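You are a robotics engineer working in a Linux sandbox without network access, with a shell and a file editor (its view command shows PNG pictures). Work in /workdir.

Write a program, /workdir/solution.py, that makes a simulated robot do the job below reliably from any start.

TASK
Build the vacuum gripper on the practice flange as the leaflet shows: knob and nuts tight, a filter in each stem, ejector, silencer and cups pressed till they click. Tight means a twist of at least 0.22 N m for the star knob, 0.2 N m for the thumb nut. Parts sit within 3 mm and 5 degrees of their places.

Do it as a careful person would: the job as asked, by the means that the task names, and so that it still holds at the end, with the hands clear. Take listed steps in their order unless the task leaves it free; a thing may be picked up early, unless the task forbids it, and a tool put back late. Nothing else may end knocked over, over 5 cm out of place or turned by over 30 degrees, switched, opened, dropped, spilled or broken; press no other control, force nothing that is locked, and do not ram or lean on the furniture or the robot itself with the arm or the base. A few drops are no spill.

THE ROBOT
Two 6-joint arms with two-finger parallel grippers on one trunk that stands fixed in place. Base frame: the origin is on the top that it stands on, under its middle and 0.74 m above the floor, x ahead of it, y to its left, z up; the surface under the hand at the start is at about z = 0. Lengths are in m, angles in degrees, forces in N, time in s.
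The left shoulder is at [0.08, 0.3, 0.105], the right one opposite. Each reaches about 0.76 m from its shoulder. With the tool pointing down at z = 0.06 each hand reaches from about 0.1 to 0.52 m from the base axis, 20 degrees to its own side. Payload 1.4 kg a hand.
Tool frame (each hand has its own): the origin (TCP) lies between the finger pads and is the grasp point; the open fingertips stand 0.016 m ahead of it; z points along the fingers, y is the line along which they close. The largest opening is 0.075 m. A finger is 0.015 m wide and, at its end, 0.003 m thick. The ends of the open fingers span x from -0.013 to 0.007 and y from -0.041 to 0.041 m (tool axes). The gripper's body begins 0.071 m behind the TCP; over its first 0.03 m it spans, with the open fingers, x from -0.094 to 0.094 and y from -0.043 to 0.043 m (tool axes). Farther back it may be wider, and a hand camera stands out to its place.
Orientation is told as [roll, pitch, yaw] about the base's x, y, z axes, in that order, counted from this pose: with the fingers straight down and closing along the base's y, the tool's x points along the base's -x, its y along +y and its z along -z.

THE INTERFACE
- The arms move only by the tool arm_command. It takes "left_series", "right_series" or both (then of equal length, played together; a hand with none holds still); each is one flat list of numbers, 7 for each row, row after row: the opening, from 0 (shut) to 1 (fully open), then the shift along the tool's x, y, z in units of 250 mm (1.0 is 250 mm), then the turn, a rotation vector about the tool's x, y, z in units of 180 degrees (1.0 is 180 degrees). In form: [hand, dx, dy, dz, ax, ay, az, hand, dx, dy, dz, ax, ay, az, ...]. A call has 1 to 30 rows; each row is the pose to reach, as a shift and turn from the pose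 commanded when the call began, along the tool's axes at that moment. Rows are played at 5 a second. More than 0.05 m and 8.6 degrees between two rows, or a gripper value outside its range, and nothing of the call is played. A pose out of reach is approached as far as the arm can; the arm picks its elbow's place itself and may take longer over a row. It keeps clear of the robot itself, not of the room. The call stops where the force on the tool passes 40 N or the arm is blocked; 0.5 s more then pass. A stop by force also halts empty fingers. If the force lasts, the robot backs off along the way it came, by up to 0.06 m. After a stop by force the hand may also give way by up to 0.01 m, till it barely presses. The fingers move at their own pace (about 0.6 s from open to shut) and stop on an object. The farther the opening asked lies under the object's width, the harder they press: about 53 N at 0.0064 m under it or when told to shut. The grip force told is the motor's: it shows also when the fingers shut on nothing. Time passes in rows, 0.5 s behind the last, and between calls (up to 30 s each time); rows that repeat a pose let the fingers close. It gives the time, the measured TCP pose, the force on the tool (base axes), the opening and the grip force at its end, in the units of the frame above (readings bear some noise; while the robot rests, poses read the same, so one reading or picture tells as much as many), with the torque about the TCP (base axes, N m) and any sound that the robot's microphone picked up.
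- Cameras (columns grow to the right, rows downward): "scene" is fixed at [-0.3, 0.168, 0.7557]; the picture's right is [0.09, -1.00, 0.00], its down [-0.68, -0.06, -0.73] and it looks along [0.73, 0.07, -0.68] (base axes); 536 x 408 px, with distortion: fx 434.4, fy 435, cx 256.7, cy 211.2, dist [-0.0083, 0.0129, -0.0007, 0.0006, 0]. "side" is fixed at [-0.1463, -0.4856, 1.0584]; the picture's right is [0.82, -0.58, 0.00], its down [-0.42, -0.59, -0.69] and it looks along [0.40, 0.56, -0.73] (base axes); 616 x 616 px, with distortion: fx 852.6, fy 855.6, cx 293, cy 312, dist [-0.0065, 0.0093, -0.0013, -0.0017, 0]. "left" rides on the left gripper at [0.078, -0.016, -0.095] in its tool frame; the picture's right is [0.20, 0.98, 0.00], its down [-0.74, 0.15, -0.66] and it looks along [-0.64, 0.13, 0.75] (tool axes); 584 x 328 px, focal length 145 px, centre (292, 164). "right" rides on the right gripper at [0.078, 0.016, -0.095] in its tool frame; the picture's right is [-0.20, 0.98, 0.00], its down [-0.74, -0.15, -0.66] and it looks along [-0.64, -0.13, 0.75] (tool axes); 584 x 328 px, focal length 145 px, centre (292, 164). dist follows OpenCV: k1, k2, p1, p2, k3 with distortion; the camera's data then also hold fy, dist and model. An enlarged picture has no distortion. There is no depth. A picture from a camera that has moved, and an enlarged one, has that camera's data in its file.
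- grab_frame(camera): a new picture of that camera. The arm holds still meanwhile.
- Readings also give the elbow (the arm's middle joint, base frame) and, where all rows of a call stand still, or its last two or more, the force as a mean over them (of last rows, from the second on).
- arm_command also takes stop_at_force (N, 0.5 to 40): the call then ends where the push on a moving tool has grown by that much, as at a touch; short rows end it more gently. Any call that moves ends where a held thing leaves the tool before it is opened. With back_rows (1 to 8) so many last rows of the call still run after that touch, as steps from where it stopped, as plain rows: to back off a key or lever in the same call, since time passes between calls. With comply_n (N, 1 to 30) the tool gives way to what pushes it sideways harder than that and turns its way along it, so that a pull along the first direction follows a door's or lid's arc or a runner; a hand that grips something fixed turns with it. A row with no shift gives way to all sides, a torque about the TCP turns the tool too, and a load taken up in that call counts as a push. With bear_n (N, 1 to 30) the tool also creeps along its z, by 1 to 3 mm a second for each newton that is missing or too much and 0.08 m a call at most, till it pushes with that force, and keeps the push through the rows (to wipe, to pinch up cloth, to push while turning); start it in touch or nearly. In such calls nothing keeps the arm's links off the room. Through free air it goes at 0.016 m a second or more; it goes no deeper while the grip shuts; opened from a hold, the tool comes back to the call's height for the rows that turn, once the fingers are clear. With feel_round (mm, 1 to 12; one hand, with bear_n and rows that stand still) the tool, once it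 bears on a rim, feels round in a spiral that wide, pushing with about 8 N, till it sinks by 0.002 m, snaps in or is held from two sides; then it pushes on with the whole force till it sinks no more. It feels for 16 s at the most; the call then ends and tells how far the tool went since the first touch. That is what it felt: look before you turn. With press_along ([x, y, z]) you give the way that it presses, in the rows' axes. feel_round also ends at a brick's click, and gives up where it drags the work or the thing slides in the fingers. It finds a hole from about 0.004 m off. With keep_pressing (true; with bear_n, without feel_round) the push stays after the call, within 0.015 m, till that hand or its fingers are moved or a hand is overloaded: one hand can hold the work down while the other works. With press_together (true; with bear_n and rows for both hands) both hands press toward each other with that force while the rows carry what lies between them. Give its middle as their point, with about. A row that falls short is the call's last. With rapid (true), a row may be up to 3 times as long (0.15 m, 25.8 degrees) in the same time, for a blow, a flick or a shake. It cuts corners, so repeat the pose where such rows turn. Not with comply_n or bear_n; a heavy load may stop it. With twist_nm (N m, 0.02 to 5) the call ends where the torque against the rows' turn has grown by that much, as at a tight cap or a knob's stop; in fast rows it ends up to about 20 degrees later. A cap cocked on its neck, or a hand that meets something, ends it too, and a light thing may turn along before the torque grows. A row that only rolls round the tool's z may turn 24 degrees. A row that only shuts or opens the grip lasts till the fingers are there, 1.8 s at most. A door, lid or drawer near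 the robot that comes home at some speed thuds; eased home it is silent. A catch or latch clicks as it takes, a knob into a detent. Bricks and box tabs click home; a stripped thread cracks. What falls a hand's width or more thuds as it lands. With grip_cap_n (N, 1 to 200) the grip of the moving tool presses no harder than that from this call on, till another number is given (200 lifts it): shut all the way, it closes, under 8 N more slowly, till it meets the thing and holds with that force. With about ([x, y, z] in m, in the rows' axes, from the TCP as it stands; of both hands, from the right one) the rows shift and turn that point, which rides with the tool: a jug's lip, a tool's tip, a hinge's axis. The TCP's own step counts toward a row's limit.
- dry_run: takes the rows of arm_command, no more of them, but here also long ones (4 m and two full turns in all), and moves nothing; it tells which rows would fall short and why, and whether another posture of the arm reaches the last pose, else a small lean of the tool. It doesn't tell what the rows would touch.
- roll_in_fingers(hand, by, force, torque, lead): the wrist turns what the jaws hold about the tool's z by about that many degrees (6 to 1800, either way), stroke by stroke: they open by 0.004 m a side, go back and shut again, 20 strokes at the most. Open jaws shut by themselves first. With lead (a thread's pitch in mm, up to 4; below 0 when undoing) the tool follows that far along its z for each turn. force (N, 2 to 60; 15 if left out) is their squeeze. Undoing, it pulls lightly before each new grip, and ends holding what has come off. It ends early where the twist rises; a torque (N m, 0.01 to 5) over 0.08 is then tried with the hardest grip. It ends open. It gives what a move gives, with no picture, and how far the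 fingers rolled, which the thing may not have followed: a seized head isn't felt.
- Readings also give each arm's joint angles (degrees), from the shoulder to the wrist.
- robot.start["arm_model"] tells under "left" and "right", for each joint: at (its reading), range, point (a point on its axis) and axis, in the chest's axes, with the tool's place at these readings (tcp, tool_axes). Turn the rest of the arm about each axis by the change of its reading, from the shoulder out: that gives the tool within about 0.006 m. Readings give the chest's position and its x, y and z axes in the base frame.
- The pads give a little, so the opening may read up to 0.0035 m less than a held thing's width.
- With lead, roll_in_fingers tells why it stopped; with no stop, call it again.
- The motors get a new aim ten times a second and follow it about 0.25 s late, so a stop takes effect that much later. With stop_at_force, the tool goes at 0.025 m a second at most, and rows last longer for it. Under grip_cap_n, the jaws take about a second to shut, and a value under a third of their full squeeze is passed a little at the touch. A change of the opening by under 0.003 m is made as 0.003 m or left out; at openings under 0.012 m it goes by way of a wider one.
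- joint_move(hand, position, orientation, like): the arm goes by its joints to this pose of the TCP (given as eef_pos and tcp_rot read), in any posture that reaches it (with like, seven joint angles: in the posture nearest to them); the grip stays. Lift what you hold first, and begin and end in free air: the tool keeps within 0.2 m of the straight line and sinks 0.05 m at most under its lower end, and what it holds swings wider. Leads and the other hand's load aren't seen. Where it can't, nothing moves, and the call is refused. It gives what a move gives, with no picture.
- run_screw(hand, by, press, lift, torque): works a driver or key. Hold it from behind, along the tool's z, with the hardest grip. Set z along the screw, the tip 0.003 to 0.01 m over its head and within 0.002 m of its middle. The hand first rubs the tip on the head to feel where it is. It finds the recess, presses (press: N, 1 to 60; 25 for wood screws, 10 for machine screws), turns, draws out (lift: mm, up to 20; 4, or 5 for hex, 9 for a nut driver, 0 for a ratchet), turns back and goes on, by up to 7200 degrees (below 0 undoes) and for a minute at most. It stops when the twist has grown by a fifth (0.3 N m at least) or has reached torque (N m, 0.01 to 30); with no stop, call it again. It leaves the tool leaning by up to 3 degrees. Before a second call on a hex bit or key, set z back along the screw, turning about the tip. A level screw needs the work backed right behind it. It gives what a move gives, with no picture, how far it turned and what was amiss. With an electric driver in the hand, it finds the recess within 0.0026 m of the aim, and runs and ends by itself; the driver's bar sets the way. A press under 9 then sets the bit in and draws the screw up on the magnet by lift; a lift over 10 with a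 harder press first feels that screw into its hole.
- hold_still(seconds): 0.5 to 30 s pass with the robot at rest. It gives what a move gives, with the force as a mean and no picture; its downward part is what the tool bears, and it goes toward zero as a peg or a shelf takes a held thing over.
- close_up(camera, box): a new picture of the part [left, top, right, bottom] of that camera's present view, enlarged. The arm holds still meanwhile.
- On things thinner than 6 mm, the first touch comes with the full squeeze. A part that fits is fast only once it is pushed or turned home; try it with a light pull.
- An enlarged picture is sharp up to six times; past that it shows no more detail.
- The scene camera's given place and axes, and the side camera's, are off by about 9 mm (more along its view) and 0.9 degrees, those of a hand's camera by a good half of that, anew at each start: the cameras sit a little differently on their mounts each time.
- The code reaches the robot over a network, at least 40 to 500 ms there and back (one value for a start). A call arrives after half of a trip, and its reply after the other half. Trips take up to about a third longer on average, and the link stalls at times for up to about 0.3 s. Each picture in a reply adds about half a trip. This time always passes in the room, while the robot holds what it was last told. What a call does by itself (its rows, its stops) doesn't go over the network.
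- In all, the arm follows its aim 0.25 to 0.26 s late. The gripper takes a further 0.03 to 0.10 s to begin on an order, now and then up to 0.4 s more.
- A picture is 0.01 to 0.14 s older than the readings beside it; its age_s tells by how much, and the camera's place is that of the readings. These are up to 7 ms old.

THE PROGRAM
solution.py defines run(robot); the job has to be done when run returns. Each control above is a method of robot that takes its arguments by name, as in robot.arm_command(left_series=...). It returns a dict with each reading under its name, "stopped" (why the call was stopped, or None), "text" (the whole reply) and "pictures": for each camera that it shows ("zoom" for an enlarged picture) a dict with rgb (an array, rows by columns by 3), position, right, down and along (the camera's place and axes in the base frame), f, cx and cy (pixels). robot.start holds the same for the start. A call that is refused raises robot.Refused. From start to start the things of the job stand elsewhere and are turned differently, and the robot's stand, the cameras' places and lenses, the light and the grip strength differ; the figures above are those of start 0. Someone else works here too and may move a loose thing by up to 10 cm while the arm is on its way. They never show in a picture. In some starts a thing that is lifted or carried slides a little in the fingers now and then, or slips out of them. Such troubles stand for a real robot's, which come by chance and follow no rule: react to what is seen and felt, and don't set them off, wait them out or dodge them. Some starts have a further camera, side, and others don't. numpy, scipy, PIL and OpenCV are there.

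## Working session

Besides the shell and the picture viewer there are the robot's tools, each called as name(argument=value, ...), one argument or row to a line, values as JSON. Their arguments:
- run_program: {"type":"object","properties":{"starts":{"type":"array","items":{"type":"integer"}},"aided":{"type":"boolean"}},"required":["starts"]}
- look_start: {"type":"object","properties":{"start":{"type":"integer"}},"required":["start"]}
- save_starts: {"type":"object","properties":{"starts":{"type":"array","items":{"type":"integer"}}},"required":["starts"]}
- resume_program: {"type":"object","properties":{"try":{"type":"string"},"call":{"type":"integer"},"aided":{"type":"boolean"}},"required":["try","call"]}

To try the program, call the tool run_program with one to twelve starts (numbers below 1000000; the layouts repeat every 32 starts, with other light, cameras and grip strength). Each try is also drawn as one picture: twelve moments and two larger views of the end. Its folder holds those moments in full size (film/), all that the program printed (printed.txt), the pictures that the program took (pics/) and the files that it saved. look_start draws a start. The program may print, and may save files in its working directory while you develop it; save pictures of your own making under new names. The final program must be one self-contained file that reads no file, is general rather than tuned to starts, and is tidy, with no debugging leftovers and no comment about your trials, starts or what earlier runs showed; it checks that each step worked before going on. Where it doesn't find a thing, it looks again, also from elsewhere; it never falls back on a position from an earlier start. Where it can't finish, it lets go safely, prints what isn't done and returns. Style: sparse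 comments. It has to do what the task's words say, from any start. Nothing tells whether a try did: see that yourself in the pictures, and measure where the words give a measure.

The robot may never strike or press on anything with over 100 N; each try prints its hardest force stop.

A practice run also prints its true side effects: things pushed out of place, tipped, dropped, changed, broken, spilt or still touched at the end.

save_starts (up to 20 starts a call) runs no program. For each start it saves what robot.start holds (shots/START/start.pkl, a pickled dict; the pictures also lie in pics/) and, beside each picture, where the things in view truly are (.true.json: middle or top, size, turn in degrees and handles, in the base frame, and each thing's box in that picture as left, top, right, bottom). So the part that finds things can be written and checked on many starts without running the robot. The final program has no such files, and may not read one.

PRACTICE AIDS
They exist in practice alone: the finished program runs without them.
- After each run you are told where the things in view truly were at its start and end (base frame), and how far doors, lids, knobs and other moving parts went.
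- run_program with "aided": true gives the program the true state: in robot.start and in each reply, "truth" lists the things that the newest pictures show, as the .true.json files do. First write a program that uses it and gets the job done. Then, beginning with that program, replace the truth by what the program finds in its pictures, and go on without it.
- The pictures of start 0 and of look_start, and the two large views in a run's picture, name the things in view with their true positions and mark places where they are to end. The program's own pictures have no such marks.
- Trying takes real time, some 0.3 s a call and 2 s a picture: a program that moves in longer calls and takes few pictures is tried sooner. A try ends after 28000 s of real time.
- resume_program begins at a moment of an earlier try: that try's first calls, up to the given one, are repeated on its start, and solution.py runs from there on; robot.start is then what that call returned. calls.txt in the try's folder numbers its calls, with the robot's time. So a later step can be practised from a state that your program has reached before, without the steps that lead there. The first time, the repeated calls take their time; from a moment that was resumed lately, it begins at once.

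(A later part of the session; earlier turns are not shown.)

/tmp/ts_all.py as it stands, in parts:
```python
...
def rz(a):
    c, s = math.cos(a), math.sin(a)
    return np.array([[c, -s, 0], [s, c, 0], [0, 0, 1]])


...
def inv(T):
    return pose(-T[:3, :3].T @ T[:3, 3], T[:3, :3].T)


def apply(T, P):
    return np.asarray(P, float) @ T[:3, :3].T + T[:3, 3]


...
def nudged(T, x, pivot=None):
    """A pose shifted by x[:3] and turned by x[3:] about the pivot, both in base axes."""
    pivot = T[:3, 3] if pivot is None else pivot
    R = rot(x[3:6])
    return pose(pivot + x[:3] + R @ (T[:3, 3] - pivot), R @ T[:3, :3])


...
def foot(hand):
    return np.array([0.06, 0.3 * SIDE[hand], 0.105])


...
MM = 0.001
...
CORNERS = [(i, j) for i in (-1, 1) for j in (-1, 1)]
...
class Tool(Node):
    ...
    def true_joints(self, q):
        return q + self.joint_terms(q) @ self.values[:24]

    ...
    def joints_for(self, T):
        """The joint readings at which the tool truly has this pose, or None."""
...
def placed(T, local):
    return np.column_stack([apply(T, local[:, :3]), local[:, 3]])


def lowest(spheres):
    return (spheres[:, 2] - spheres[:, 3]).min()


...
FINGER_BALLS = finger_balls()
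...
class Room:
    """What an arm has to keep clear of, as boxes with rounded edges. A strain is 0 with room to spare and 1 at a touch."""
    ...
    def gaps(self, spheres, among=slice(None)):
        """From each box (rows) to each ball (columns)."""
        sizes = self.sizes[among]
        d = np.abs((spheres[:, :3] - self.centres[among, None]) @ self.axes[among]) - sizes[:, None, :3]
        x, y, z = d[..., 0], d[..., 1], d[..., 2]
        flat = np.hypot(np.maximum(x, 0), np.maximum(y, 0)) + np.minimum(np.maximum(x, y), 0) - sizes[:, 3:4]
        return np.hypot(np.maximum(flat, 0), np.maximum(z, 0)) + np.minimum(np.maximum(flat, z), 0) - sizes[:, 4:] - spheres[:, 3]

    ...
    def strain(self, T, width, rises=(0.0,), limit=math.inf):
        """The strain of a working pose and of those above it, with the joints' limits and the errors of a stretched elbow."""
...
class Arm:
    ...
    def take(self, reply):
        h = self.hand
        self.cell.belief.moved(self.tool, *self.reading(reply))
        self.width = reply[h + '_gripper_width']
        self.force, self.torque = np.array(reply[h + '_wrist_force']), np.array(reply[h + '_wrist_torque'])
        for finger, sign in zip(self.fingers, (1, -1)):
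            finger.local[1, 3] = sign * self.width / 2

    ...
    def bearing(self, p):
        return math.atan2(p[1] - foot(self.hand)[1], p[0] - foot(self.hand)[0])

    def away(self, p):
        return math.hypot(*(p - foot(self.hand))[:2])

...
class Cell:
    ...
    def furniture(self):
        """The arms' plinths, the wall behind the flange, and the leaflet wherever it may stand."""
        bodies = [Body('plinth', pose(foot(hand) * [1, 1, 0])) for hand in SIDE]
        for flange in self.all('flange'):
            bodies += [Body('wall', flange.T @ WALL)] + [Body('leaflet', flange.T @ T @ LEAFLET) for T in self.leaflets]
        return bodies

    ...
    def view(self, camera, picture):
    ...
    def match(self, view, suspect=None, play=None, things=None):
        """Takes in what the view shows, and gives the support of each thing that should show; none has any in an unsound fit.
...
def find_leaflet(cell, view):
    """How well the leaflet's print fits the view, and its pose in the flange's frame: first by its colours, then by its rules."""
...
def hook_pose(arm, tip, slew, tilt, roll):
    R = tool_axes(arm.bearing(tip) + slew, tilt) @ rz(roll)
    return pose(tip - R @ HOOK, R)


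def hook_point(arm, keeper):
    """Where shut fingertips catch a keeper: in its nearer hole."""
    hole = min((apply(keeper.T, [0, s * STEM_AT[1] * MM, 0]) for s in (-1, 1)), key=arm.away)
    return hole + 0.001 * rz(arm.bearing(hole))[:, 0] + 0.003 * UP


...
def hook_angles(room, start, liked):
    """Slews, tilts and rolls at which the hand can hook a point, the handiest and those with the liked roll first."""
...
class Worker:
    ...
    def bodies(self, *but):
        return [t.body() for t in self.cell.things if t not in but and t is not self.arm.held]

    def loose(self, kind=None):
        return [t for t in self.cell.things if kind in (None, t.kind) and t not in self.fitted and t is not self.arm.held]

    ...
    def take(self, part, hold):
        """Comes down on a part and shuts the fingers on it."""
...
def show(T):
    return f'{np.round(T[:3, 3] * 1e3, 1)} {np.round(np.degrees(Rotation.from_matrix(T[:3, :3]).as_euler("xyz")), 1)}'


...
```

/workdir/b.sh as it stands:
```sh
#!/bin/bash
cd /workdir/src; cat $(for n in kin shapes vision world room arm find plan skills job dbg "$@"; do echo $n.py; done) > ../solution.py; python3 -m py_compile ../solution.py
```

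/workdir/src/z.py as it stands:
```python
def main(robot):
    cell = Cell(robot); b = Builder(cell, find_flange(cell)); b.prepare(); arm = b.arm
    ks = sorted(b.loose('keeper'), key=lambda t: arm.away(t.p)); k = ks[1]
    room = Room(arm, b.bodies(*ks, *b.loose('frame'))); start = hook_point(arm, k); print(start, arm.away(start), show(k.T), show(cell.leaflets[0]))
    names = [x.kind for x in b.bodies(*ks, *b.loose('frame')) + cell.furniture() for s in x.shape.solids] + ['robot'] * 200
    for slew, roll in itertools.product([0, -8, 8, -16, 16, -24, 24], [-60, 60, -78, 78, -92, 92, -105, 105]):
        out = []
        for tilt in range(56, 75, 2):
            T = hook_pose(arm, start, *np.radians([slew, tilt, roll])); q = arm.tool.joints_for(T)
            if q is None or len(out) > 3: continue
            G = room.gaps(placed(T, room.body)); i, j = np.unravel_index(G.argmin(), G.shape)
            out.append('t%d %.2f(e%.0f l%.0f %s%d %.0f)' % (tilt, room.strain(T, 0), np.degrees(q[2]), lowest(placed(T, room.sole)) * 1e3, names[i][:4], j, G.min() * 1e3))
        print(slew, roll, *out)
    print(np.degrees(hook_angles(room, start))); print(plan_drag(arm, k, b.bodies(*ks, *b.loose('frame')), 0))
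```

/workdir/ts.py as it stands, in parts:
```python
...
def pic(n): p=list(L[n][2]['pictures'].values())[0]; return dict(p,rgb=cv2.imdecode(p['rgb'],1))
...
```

View /workdir/v/m.png

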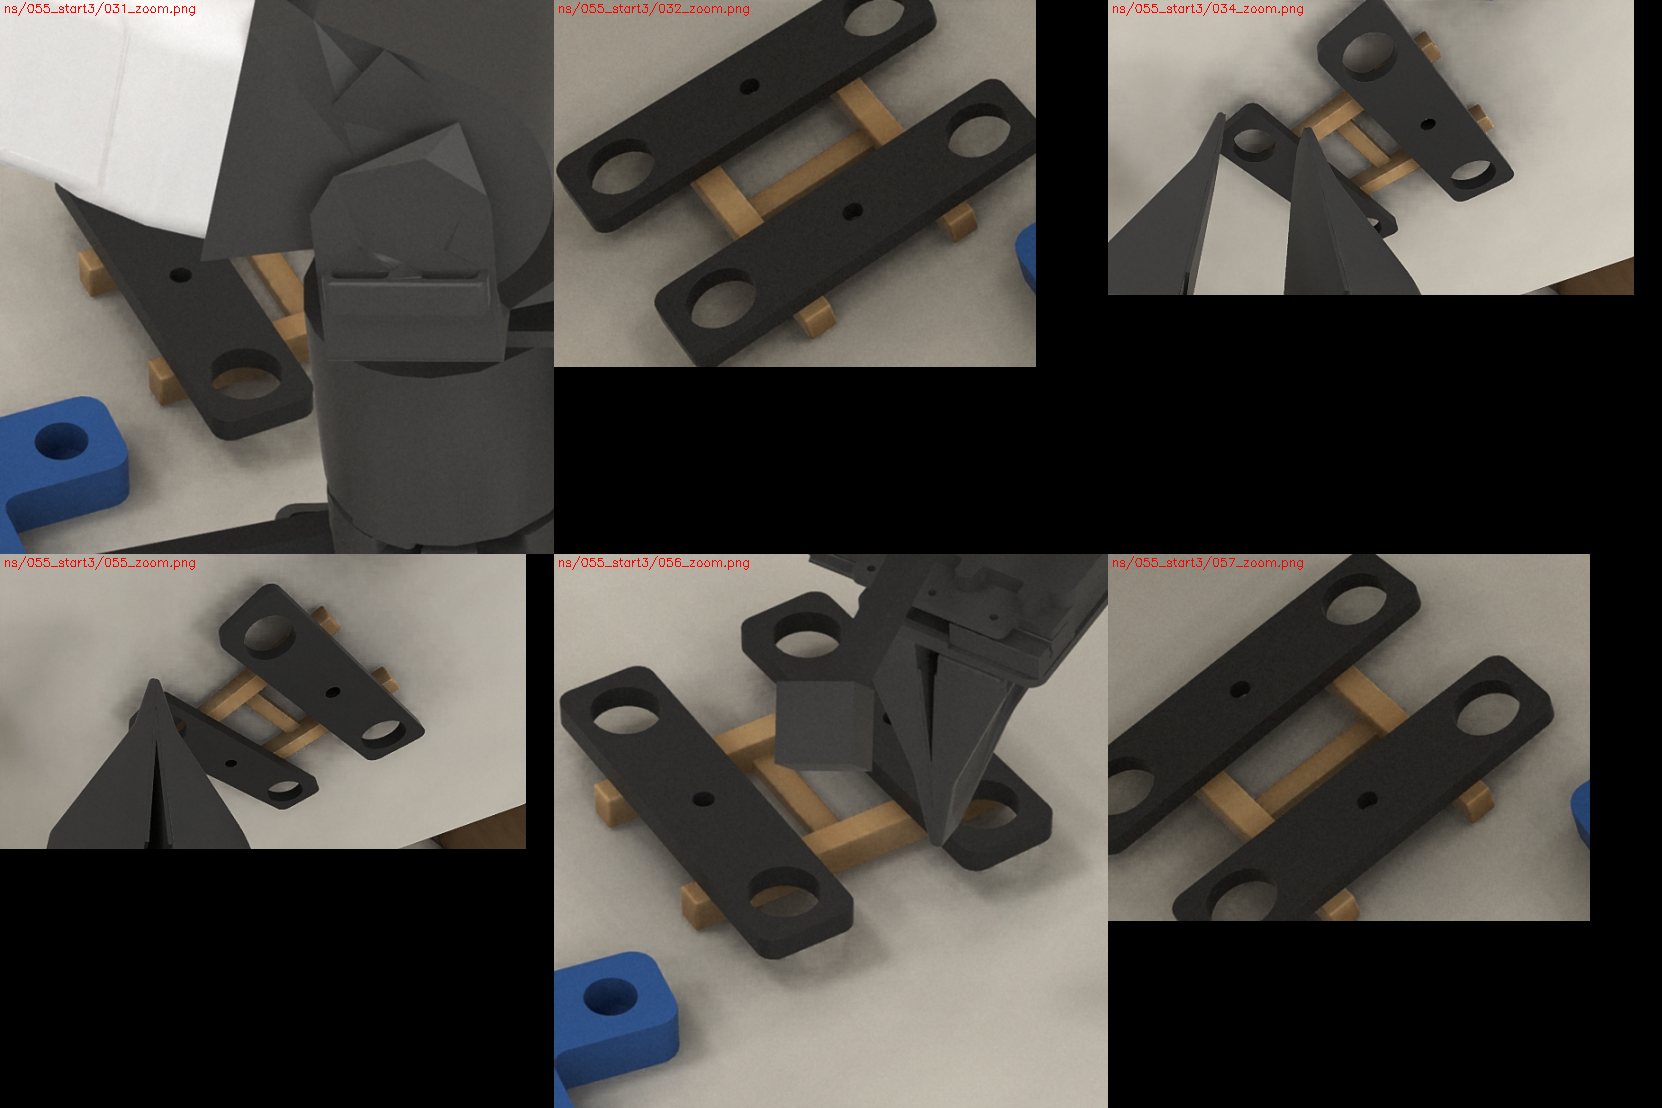

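```bash
cd /workdir && ls runs/044_start27/*.pkl; cat > /tmp/a.py <<'E'
import sys,glob
sys.argv=['ts.py','044_start27','none']; exec(open('/workdir/ts.py').read())
ck=min(int(f.split('_')[-1][:-4]) for f in glob.glob(d+'/ck_*.pkl'))
b=g['restore'](run,ck); cell=b.cell; arm=b.arm; fl=b.fitted[0]
for a in cell.arms: a.parked = a is not arm; a.refused=[]
cams={c.name:c for c in [b.arm.camera]+cell.fixed}
best=(0,None)
for n in L:
    if n<=ck and L[n][0]=='grab_frame':
        name=L[n][1]['camera']
        for a in cell.arms: a.take([L[k][2] for k in L if k<=n and 'left_eef_pos' in L[k][2]][-1])
        v=cell.view(cams[name],pic(n)); cell.match(v)
        fit,T=find_leaflet(cell,v); print(name,fit,show(T)); best=max(best,(fit,T),key=lambda e:e[0])
cell.leaflets=[best[1]]
ks = sorted(b.loose('keeper'), key=lambda t: arm.away(t.p)); k = ks[1]; T0=k.T.copy()
print([show(inv(fl.T)@t.T) for t in ks], apply(inv(fl.T),foot(arm.hand)))
room = Room(arm, b.bodies(*ks, *b.loose('frame')))
for th in (0,-15,-28):
  for dy in (0,-10,-20,-30,-40):
    out=[]
    for dx in (-40,-20,0,20,40):
        k.local=nudged(T0,np.r_[fl.T[:3,:3]@[dx*MM,dy*MM,0],0,0,np.radians(th)])
        s=hook_point(arm,k); A=hook_angles(room,s,None)
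        out.append('%.2f'%min(room.strain(hook_pose(arm,s,*a),0,(0,0.024)) for a in A) if A else ' -  ')
    print(th,dy,*out)
E
python3 /tmp/a.py | grep -v " look"
```

```text
runs/044_start27/ck_24.pkl
runs/044_start27/log.pkl
left 0.6185553 [ 60. 242.   0.] [ 0.   0.  -3.5]
side 0.2900851 [ 66. 248.   0.] [ 0.   0.  -2.5]
scene 0.17732936 [ 64. 232.   0.] [ 0.  0. -6.]
left 0.21680142 [ 64. 244.   0.] [ 0.   0.  -2.5]
['[-247.1  170.2   11.9] [ -0.   -0.1 -86.2]', '[-252.6  242.8   10.9] [ -0.    0.3 -86.1]'] [ 0.3  -0.31  0.1 ]
0 0  -    -    -    -    -  
0 -10  -    -    -   0.77  -  
0 -20  -   0.86 0.78 0.53  -  
0 -30 0.86 0.54 0.37 0.31  -  
0 -40 0.58 0.35 0.10 0.03  -  
-15 0  -    -    -   0.75  -  
-15 -10  -   0.75 0.66 0.49  -  
-15 -20 0.75 0.53 0.24 0.19  -  
-15 -30 0.53 0.22 0.09 0.02  -  
-15 -40 0.14 0.07 0.01 0.00 0.99
-28 0  -   0.86 0.63 0.53  -  
-28 -10 0.86 0.59 0.20 0.17  -  
-28 -20 0.61 0.20 0.10 0.03 0.92
-28 -30 0.10 0.02 0.02 0.00 0.64
-28 -40 0.05 0.00 0.00 0.00 0.35
```

```bash
cd /workdir && python3 - <<'E'
s=open('/tmp/a.py').read(); s=s[:s.index('for th in')]
s+='''
names = [x.kind for x in b.bodies(*ks, *b.loose('frame')) + cell.furniture() for s in x.shape.solids] + ['robot'] * 200
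hole=hook_point(arm,k); corner=min((apply(k.T,[i*0.011,j*0.062,0.003]) for i,j in CORNERS),key=arm.away)
for name,s in (('hole',hole),('hole-4',hole-0.004*rz(arm.bearing(hole))[:,0]),('corner',corner)):
  print(name, arm.away(s))
  for emin in (32,27,23):
    best=[]
    for slew,roll,tilt in itertools.product(range(-30,1,2),(-100,-92,-85,-78,-70,-60,-50,70,78,85,92),range(50,76,1)):
        T=hook_pose(arm,s,*np.radians([slew,tilt,roll])); q=arm.tool.joints_for(T)
        if q is None or np.degrees(q[2])<emin or lowest(placed(T,room.sole))<0.002: continue
        B=placed(T,np.vstack([room.body,FINGER_BALLS])); G=room.gaps(B); i,j=np.unravel_index(G.argmin(),G.shape)
        best.append((round(G.min()*1e3,1),slew,roll,tilt,names[i],int(j),round(np.degrees(q[2])),round(np.degrees(arm.tool.true_joints(q)[2]))))
    print('  ',emin,*sorted(best)[::-1][:3])
'''
open('/tmp/b.py','w').write(s)
E
python3 /tmp/b.py | grep -v " look" | sed 's/np.float64//g'
```

```text
left 0.6185553 [ 60. 242.   0.] [ 0.   0.  -3.5]
side 0.2900851 [ 66. 248.   0.] [ 0.   0.  -2.5]
scene 0.17732936 [ 64. 232.   0.] [ 0.  0. -6.]
left 0.21680142 [ 64. 244.   0.] [ 0.   0.  -2.5]
['[-247.1  170.2   11.9] [ -0.   -0.1 -86.2]', '[-252.6  242.8   10.9] [ -0.    0.3 -86.1]'] [ 0.3  -0.31  0.1 ]
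hole 0.7464372192602349
   32 ((-13.1), -12, -92, 67, 'leaflet', 27, 39, 27) ((-13.1), -12, -92, 66, 'leaflet', 27, 36, 23) ((-14.1), -30, 70, 67, 'leaflet', 62, 48, 38)
   27 ((-13.1), -12, -92, 67, 'leaflet', 27, 39, 27) ((-13.1), -12, -92, 66, 'leaflet', 27, 36, 23) ((-14.1), -30, 70, 67, 'leaflet', 62, 48, 38)
   23 ((-13.1), -12, -92, 67, 'leaflet', 27, 39, 27) ((-13.1), -12, -92, 66, 'leaflet', 27, 36, 23) ((-14.1), -30, 70, 67, 'leaflet', 62, 48, 38)
hole-4 0.7424372192602348
   32 ((-7.3), -14, -92, 67, 'leaflet', 27, 40, 27) ((-7.3), -14, -92, 66, 'leaflet', 27, 37, 24) ((-9.7), -14, -85, 67, 'leaflet', 27, 36, 23)
   27 ((-7.3), -14, -92, 67, 'leaflet', 27, 40, 27) ((-7.3), -14, -92, 66, 'leaflet', 27, 37, 24) ((-9.7), -14, -85, 67, 'leaflet', 27, 36, 23)
   23 ((-7.3), -14, -92, 67, 'leaflet', 27, 40, 27) ((-7.3), -14, -92, 66, 'leaflet', 27, 37, 24) ((-9.7), -14, -85, 67, 'leaflet', 27, 36, 23)
corner 0.7293516442063777
   32 ((8.8), -20, -92, 66, 'leaflet', 61, 37, 24) ((8.6), -20, -92, 67, 'leaflet', 68, 40, 28) ((7.2), -20, -85, 67, 'leaflet', 27, 37, 24)
   27 ((8.8), -20, -92, 66, 'leaflet', 61, 37, 24) ((8.6), -20, -92, 67, 'leaflet', 68, 40, 28) ((7.2), -20, -85, 67, 'leaflet', 27, 37, 24)
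   23 ((8.8), -20, -92, 66, 'leaflet', 61, 37, 24) ((8.6), -20, -92, 67, 'leaflet', 68, 40, 28) ((7.2), -20, -85, 67, 'leaflet', 27, 37, 24)
```

```bash
cd /workdir && sed -i 's/range(-30,1,2),(-100,-92,-85,-78,-70,-60,-50,70,78,85,92)/range(-70,-20,2),(40,50,60,65,70,78,85,92,100,110)/; s/for emin in (32,27,23)/for emin in (40,36,32)/' /tmp/b.py && python3 /tmp/b.py | grep -v " look" | sed 's/np.float64//g' | tail -12
```

```text
hole 0.7464372192602349
   40 ((-11.1), -34, 70, 66, 'leaflet', 56, 40, 29) ((-11.3), -34, 70, 67, 'leaflet', 56, 43, 32) ((-12.1), -32, 70, 67, 'leaflet', 56, 45, 36)
   36 ((-10.4), -36, 70, 67, 'leaflet', 56, 39, 27) ((-11.0), -34, 70, 65, 'leaflet', 56, 37, 25) ((-11.1), -34, 70, 66, 'leaflet', 56, 40, 29)
   32 ((-10.2), -36, 70, 66, 'leaflet', 56, 36, 22) ((-10.4), -36, 70, 67, 'leaflet', 56, 39, 27) ((-11.0), -34, 70, 65, 'leaflet', 56, 37, 25)
hole-4 0.7424372192602348
   40 ((-9.1), -42, 85, 69, 'leaflet', 56, 42, 31) ((-9.6), -40, 78, 69, 'leaflet', 56, 44, 33) ((-9.8), -40, 78, 68, 'leaflet', 56, 42, 31)
   36 ((-8.0), -42, 78, 69, 'leaflet', 56, 39, 27) ((-8.2), -42, 78, 68, 'leaflet', 56, 36, 23) ((-9.1), -42, 85, 69, 'leaflet', 56, 42, 31)
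   32 ((-8.0), -42, 78, 69, 'leaflet', 56, 39, 27) ((-8.2), -42, 78, 68, 'leaflet', 56, 36, 23) ((-9.1), -42, 85, 69, 'leaflet', 56, 42, 31)
corner 0.7293516442063777
   40 ((-7.2), -46, 78, 69, 'leaflet', 50, 43, 33) ((-7.4), -46, 78, 68, 'leaflet', 50, 41, 30) ((-8.1), -44, 70, 67, 'leaflet', 50, 41, 30)
   36 ((-6.0), -48, 78, 69, 'leaflet', 50, 37, 24) ((-6.8), -48, 85, 69, 'leaflet', 50, 40, 28) ((-6.8), -48, 85, 68, 'leaflet', 50, 37, 24)
   32 ((-6.0), -48, 78, 69, 'leaflet', 50, 37, 24) ((-6.8), -48, 85, 69, 'leaflet', 50, 40, 28) ((-6.8), -48, 85, 68, 'leaflet', 50, 37, 24)
```

```bash
cd /workdir && grep -n "leaflet" sim.py | cut -c1-220; cat all.sh; ./b.sh; ./all.sh mock 5 14 2>&1 | tail
```

```text
31:SL={k:slices(v,k) for k,v in SHAPES.items() if k not in('wall','leaflet','plinth')}
53:        s.leaflet=pickle.load(open('/workdir/leaf.pkl','rb'))[n]
174:        furn=[Body('plinth',pose(foot(h)*[1,1,0])) for h in SIDE]+[Body('leaflet',s.flange.T@s.leaflet@LEAFLET),Body('wall',s.flange.T@WALL)]
230:        g['find_leaflet']=lambda view,flange:(0.9,sim.leaflet)
#!/bin/bash
# all.sh "flags" layouts...
export OMP_NUM_THREADS=1; cd /workdir; f=$1; shift; a=(); b=(); i=0
for n in "$@"; do if ((i++%2)); then b+=($n); else a+=($n); fi; done
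python3 sim.py $f ${a[@]} > /tmp/a.txt 2>&1 & python3 sim.py $f ${b[@]} > /tmp/b.txt 2>&1; wait
cat /tmp/a.txt /tmp/b.txt | grep -v "^---\|^calls\|is built" | uniq -c | cut -c5-420
  1     s.watch(H,press)
  1     ~~~~~~~^^^^^^^^^
  1   File "/workdir/sim.py", line 177, in watch
  1     room=Room(dummy,objs); names=[o.kind for o in objs+furn for _ in o.shape.solids]; names+=['robot']*(len(room.sizes)-len(names))
  1   File "/tmp/all_13586.py", line 904, in __init__
  1     spheres = np.vstack([MAST] + [a.balls() for a in arm.cell.arms if a.parked and a is not arm])
  1                                                                       ^^^^^^^^
  1 AttributeError: 'types.SimpleNamespace' object has no attribute 'parked'
  1 
  1 14: sim 1s pics 0 aside 0 drags 0 troubles 0 BAD ['frame', 'knob', 'stem', 'stem', 'stem', 'stem', 'keeper', 'keeper', 'nut', 'nut', 'silencer', 'ejector', 'filter', 'filter', 'filter', 'filter', 'cup', 'cup', 'cup', 'cup'] []
```

```bash
cd /workdir && grep -n "SimpleNamespace" sim.py | cut -c1-330
```

```text
175:        dummy=types.SimpleNamespace(hand=H.name); dummy.cell=types.SimpleNamespace(furniture=lambda:furn,arms=[types.SimpleNamespace(balls=lambda:np.vstack([*link_balls(other.name,other.q),placed(other.T,body_balls(other.name))]))])
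203:                    b.moved=1; room=Room(types.SimpleNamespace(hand='left',cell=types.SimpleNamespace(furniture=lambda:[],arms=[])),[x for x in s.objs if x is not b])
```

```bash
cd /workdir && sed -i 's/arms=\[types.SimpleNamespace(balls=/arms=[types.SimpleNamespace(parked=True,balls=/' sim.py && ./all.sh mock 5 14 2>&1 | tail
```

```text
  8 nut: no nut can be brought to its place
  1 Giving up: the nut could not be fitted. Not fitted: nut, silencer, ejector, filter, filter, filter, filter, cup, cup, cup, cup.
  1 5: sim 919s pics 134 aside 0 drags 0 troubles 8 BAD ['nut', 'silencer', 'ejector', 'filter', 'filter', 'filter', 'filter', 'cup', 'cup', 'cup', 'cup'] []
  1 14: sim 1243s pics 186 aside 3 drags 2 troubles 0 BAD [] []
```

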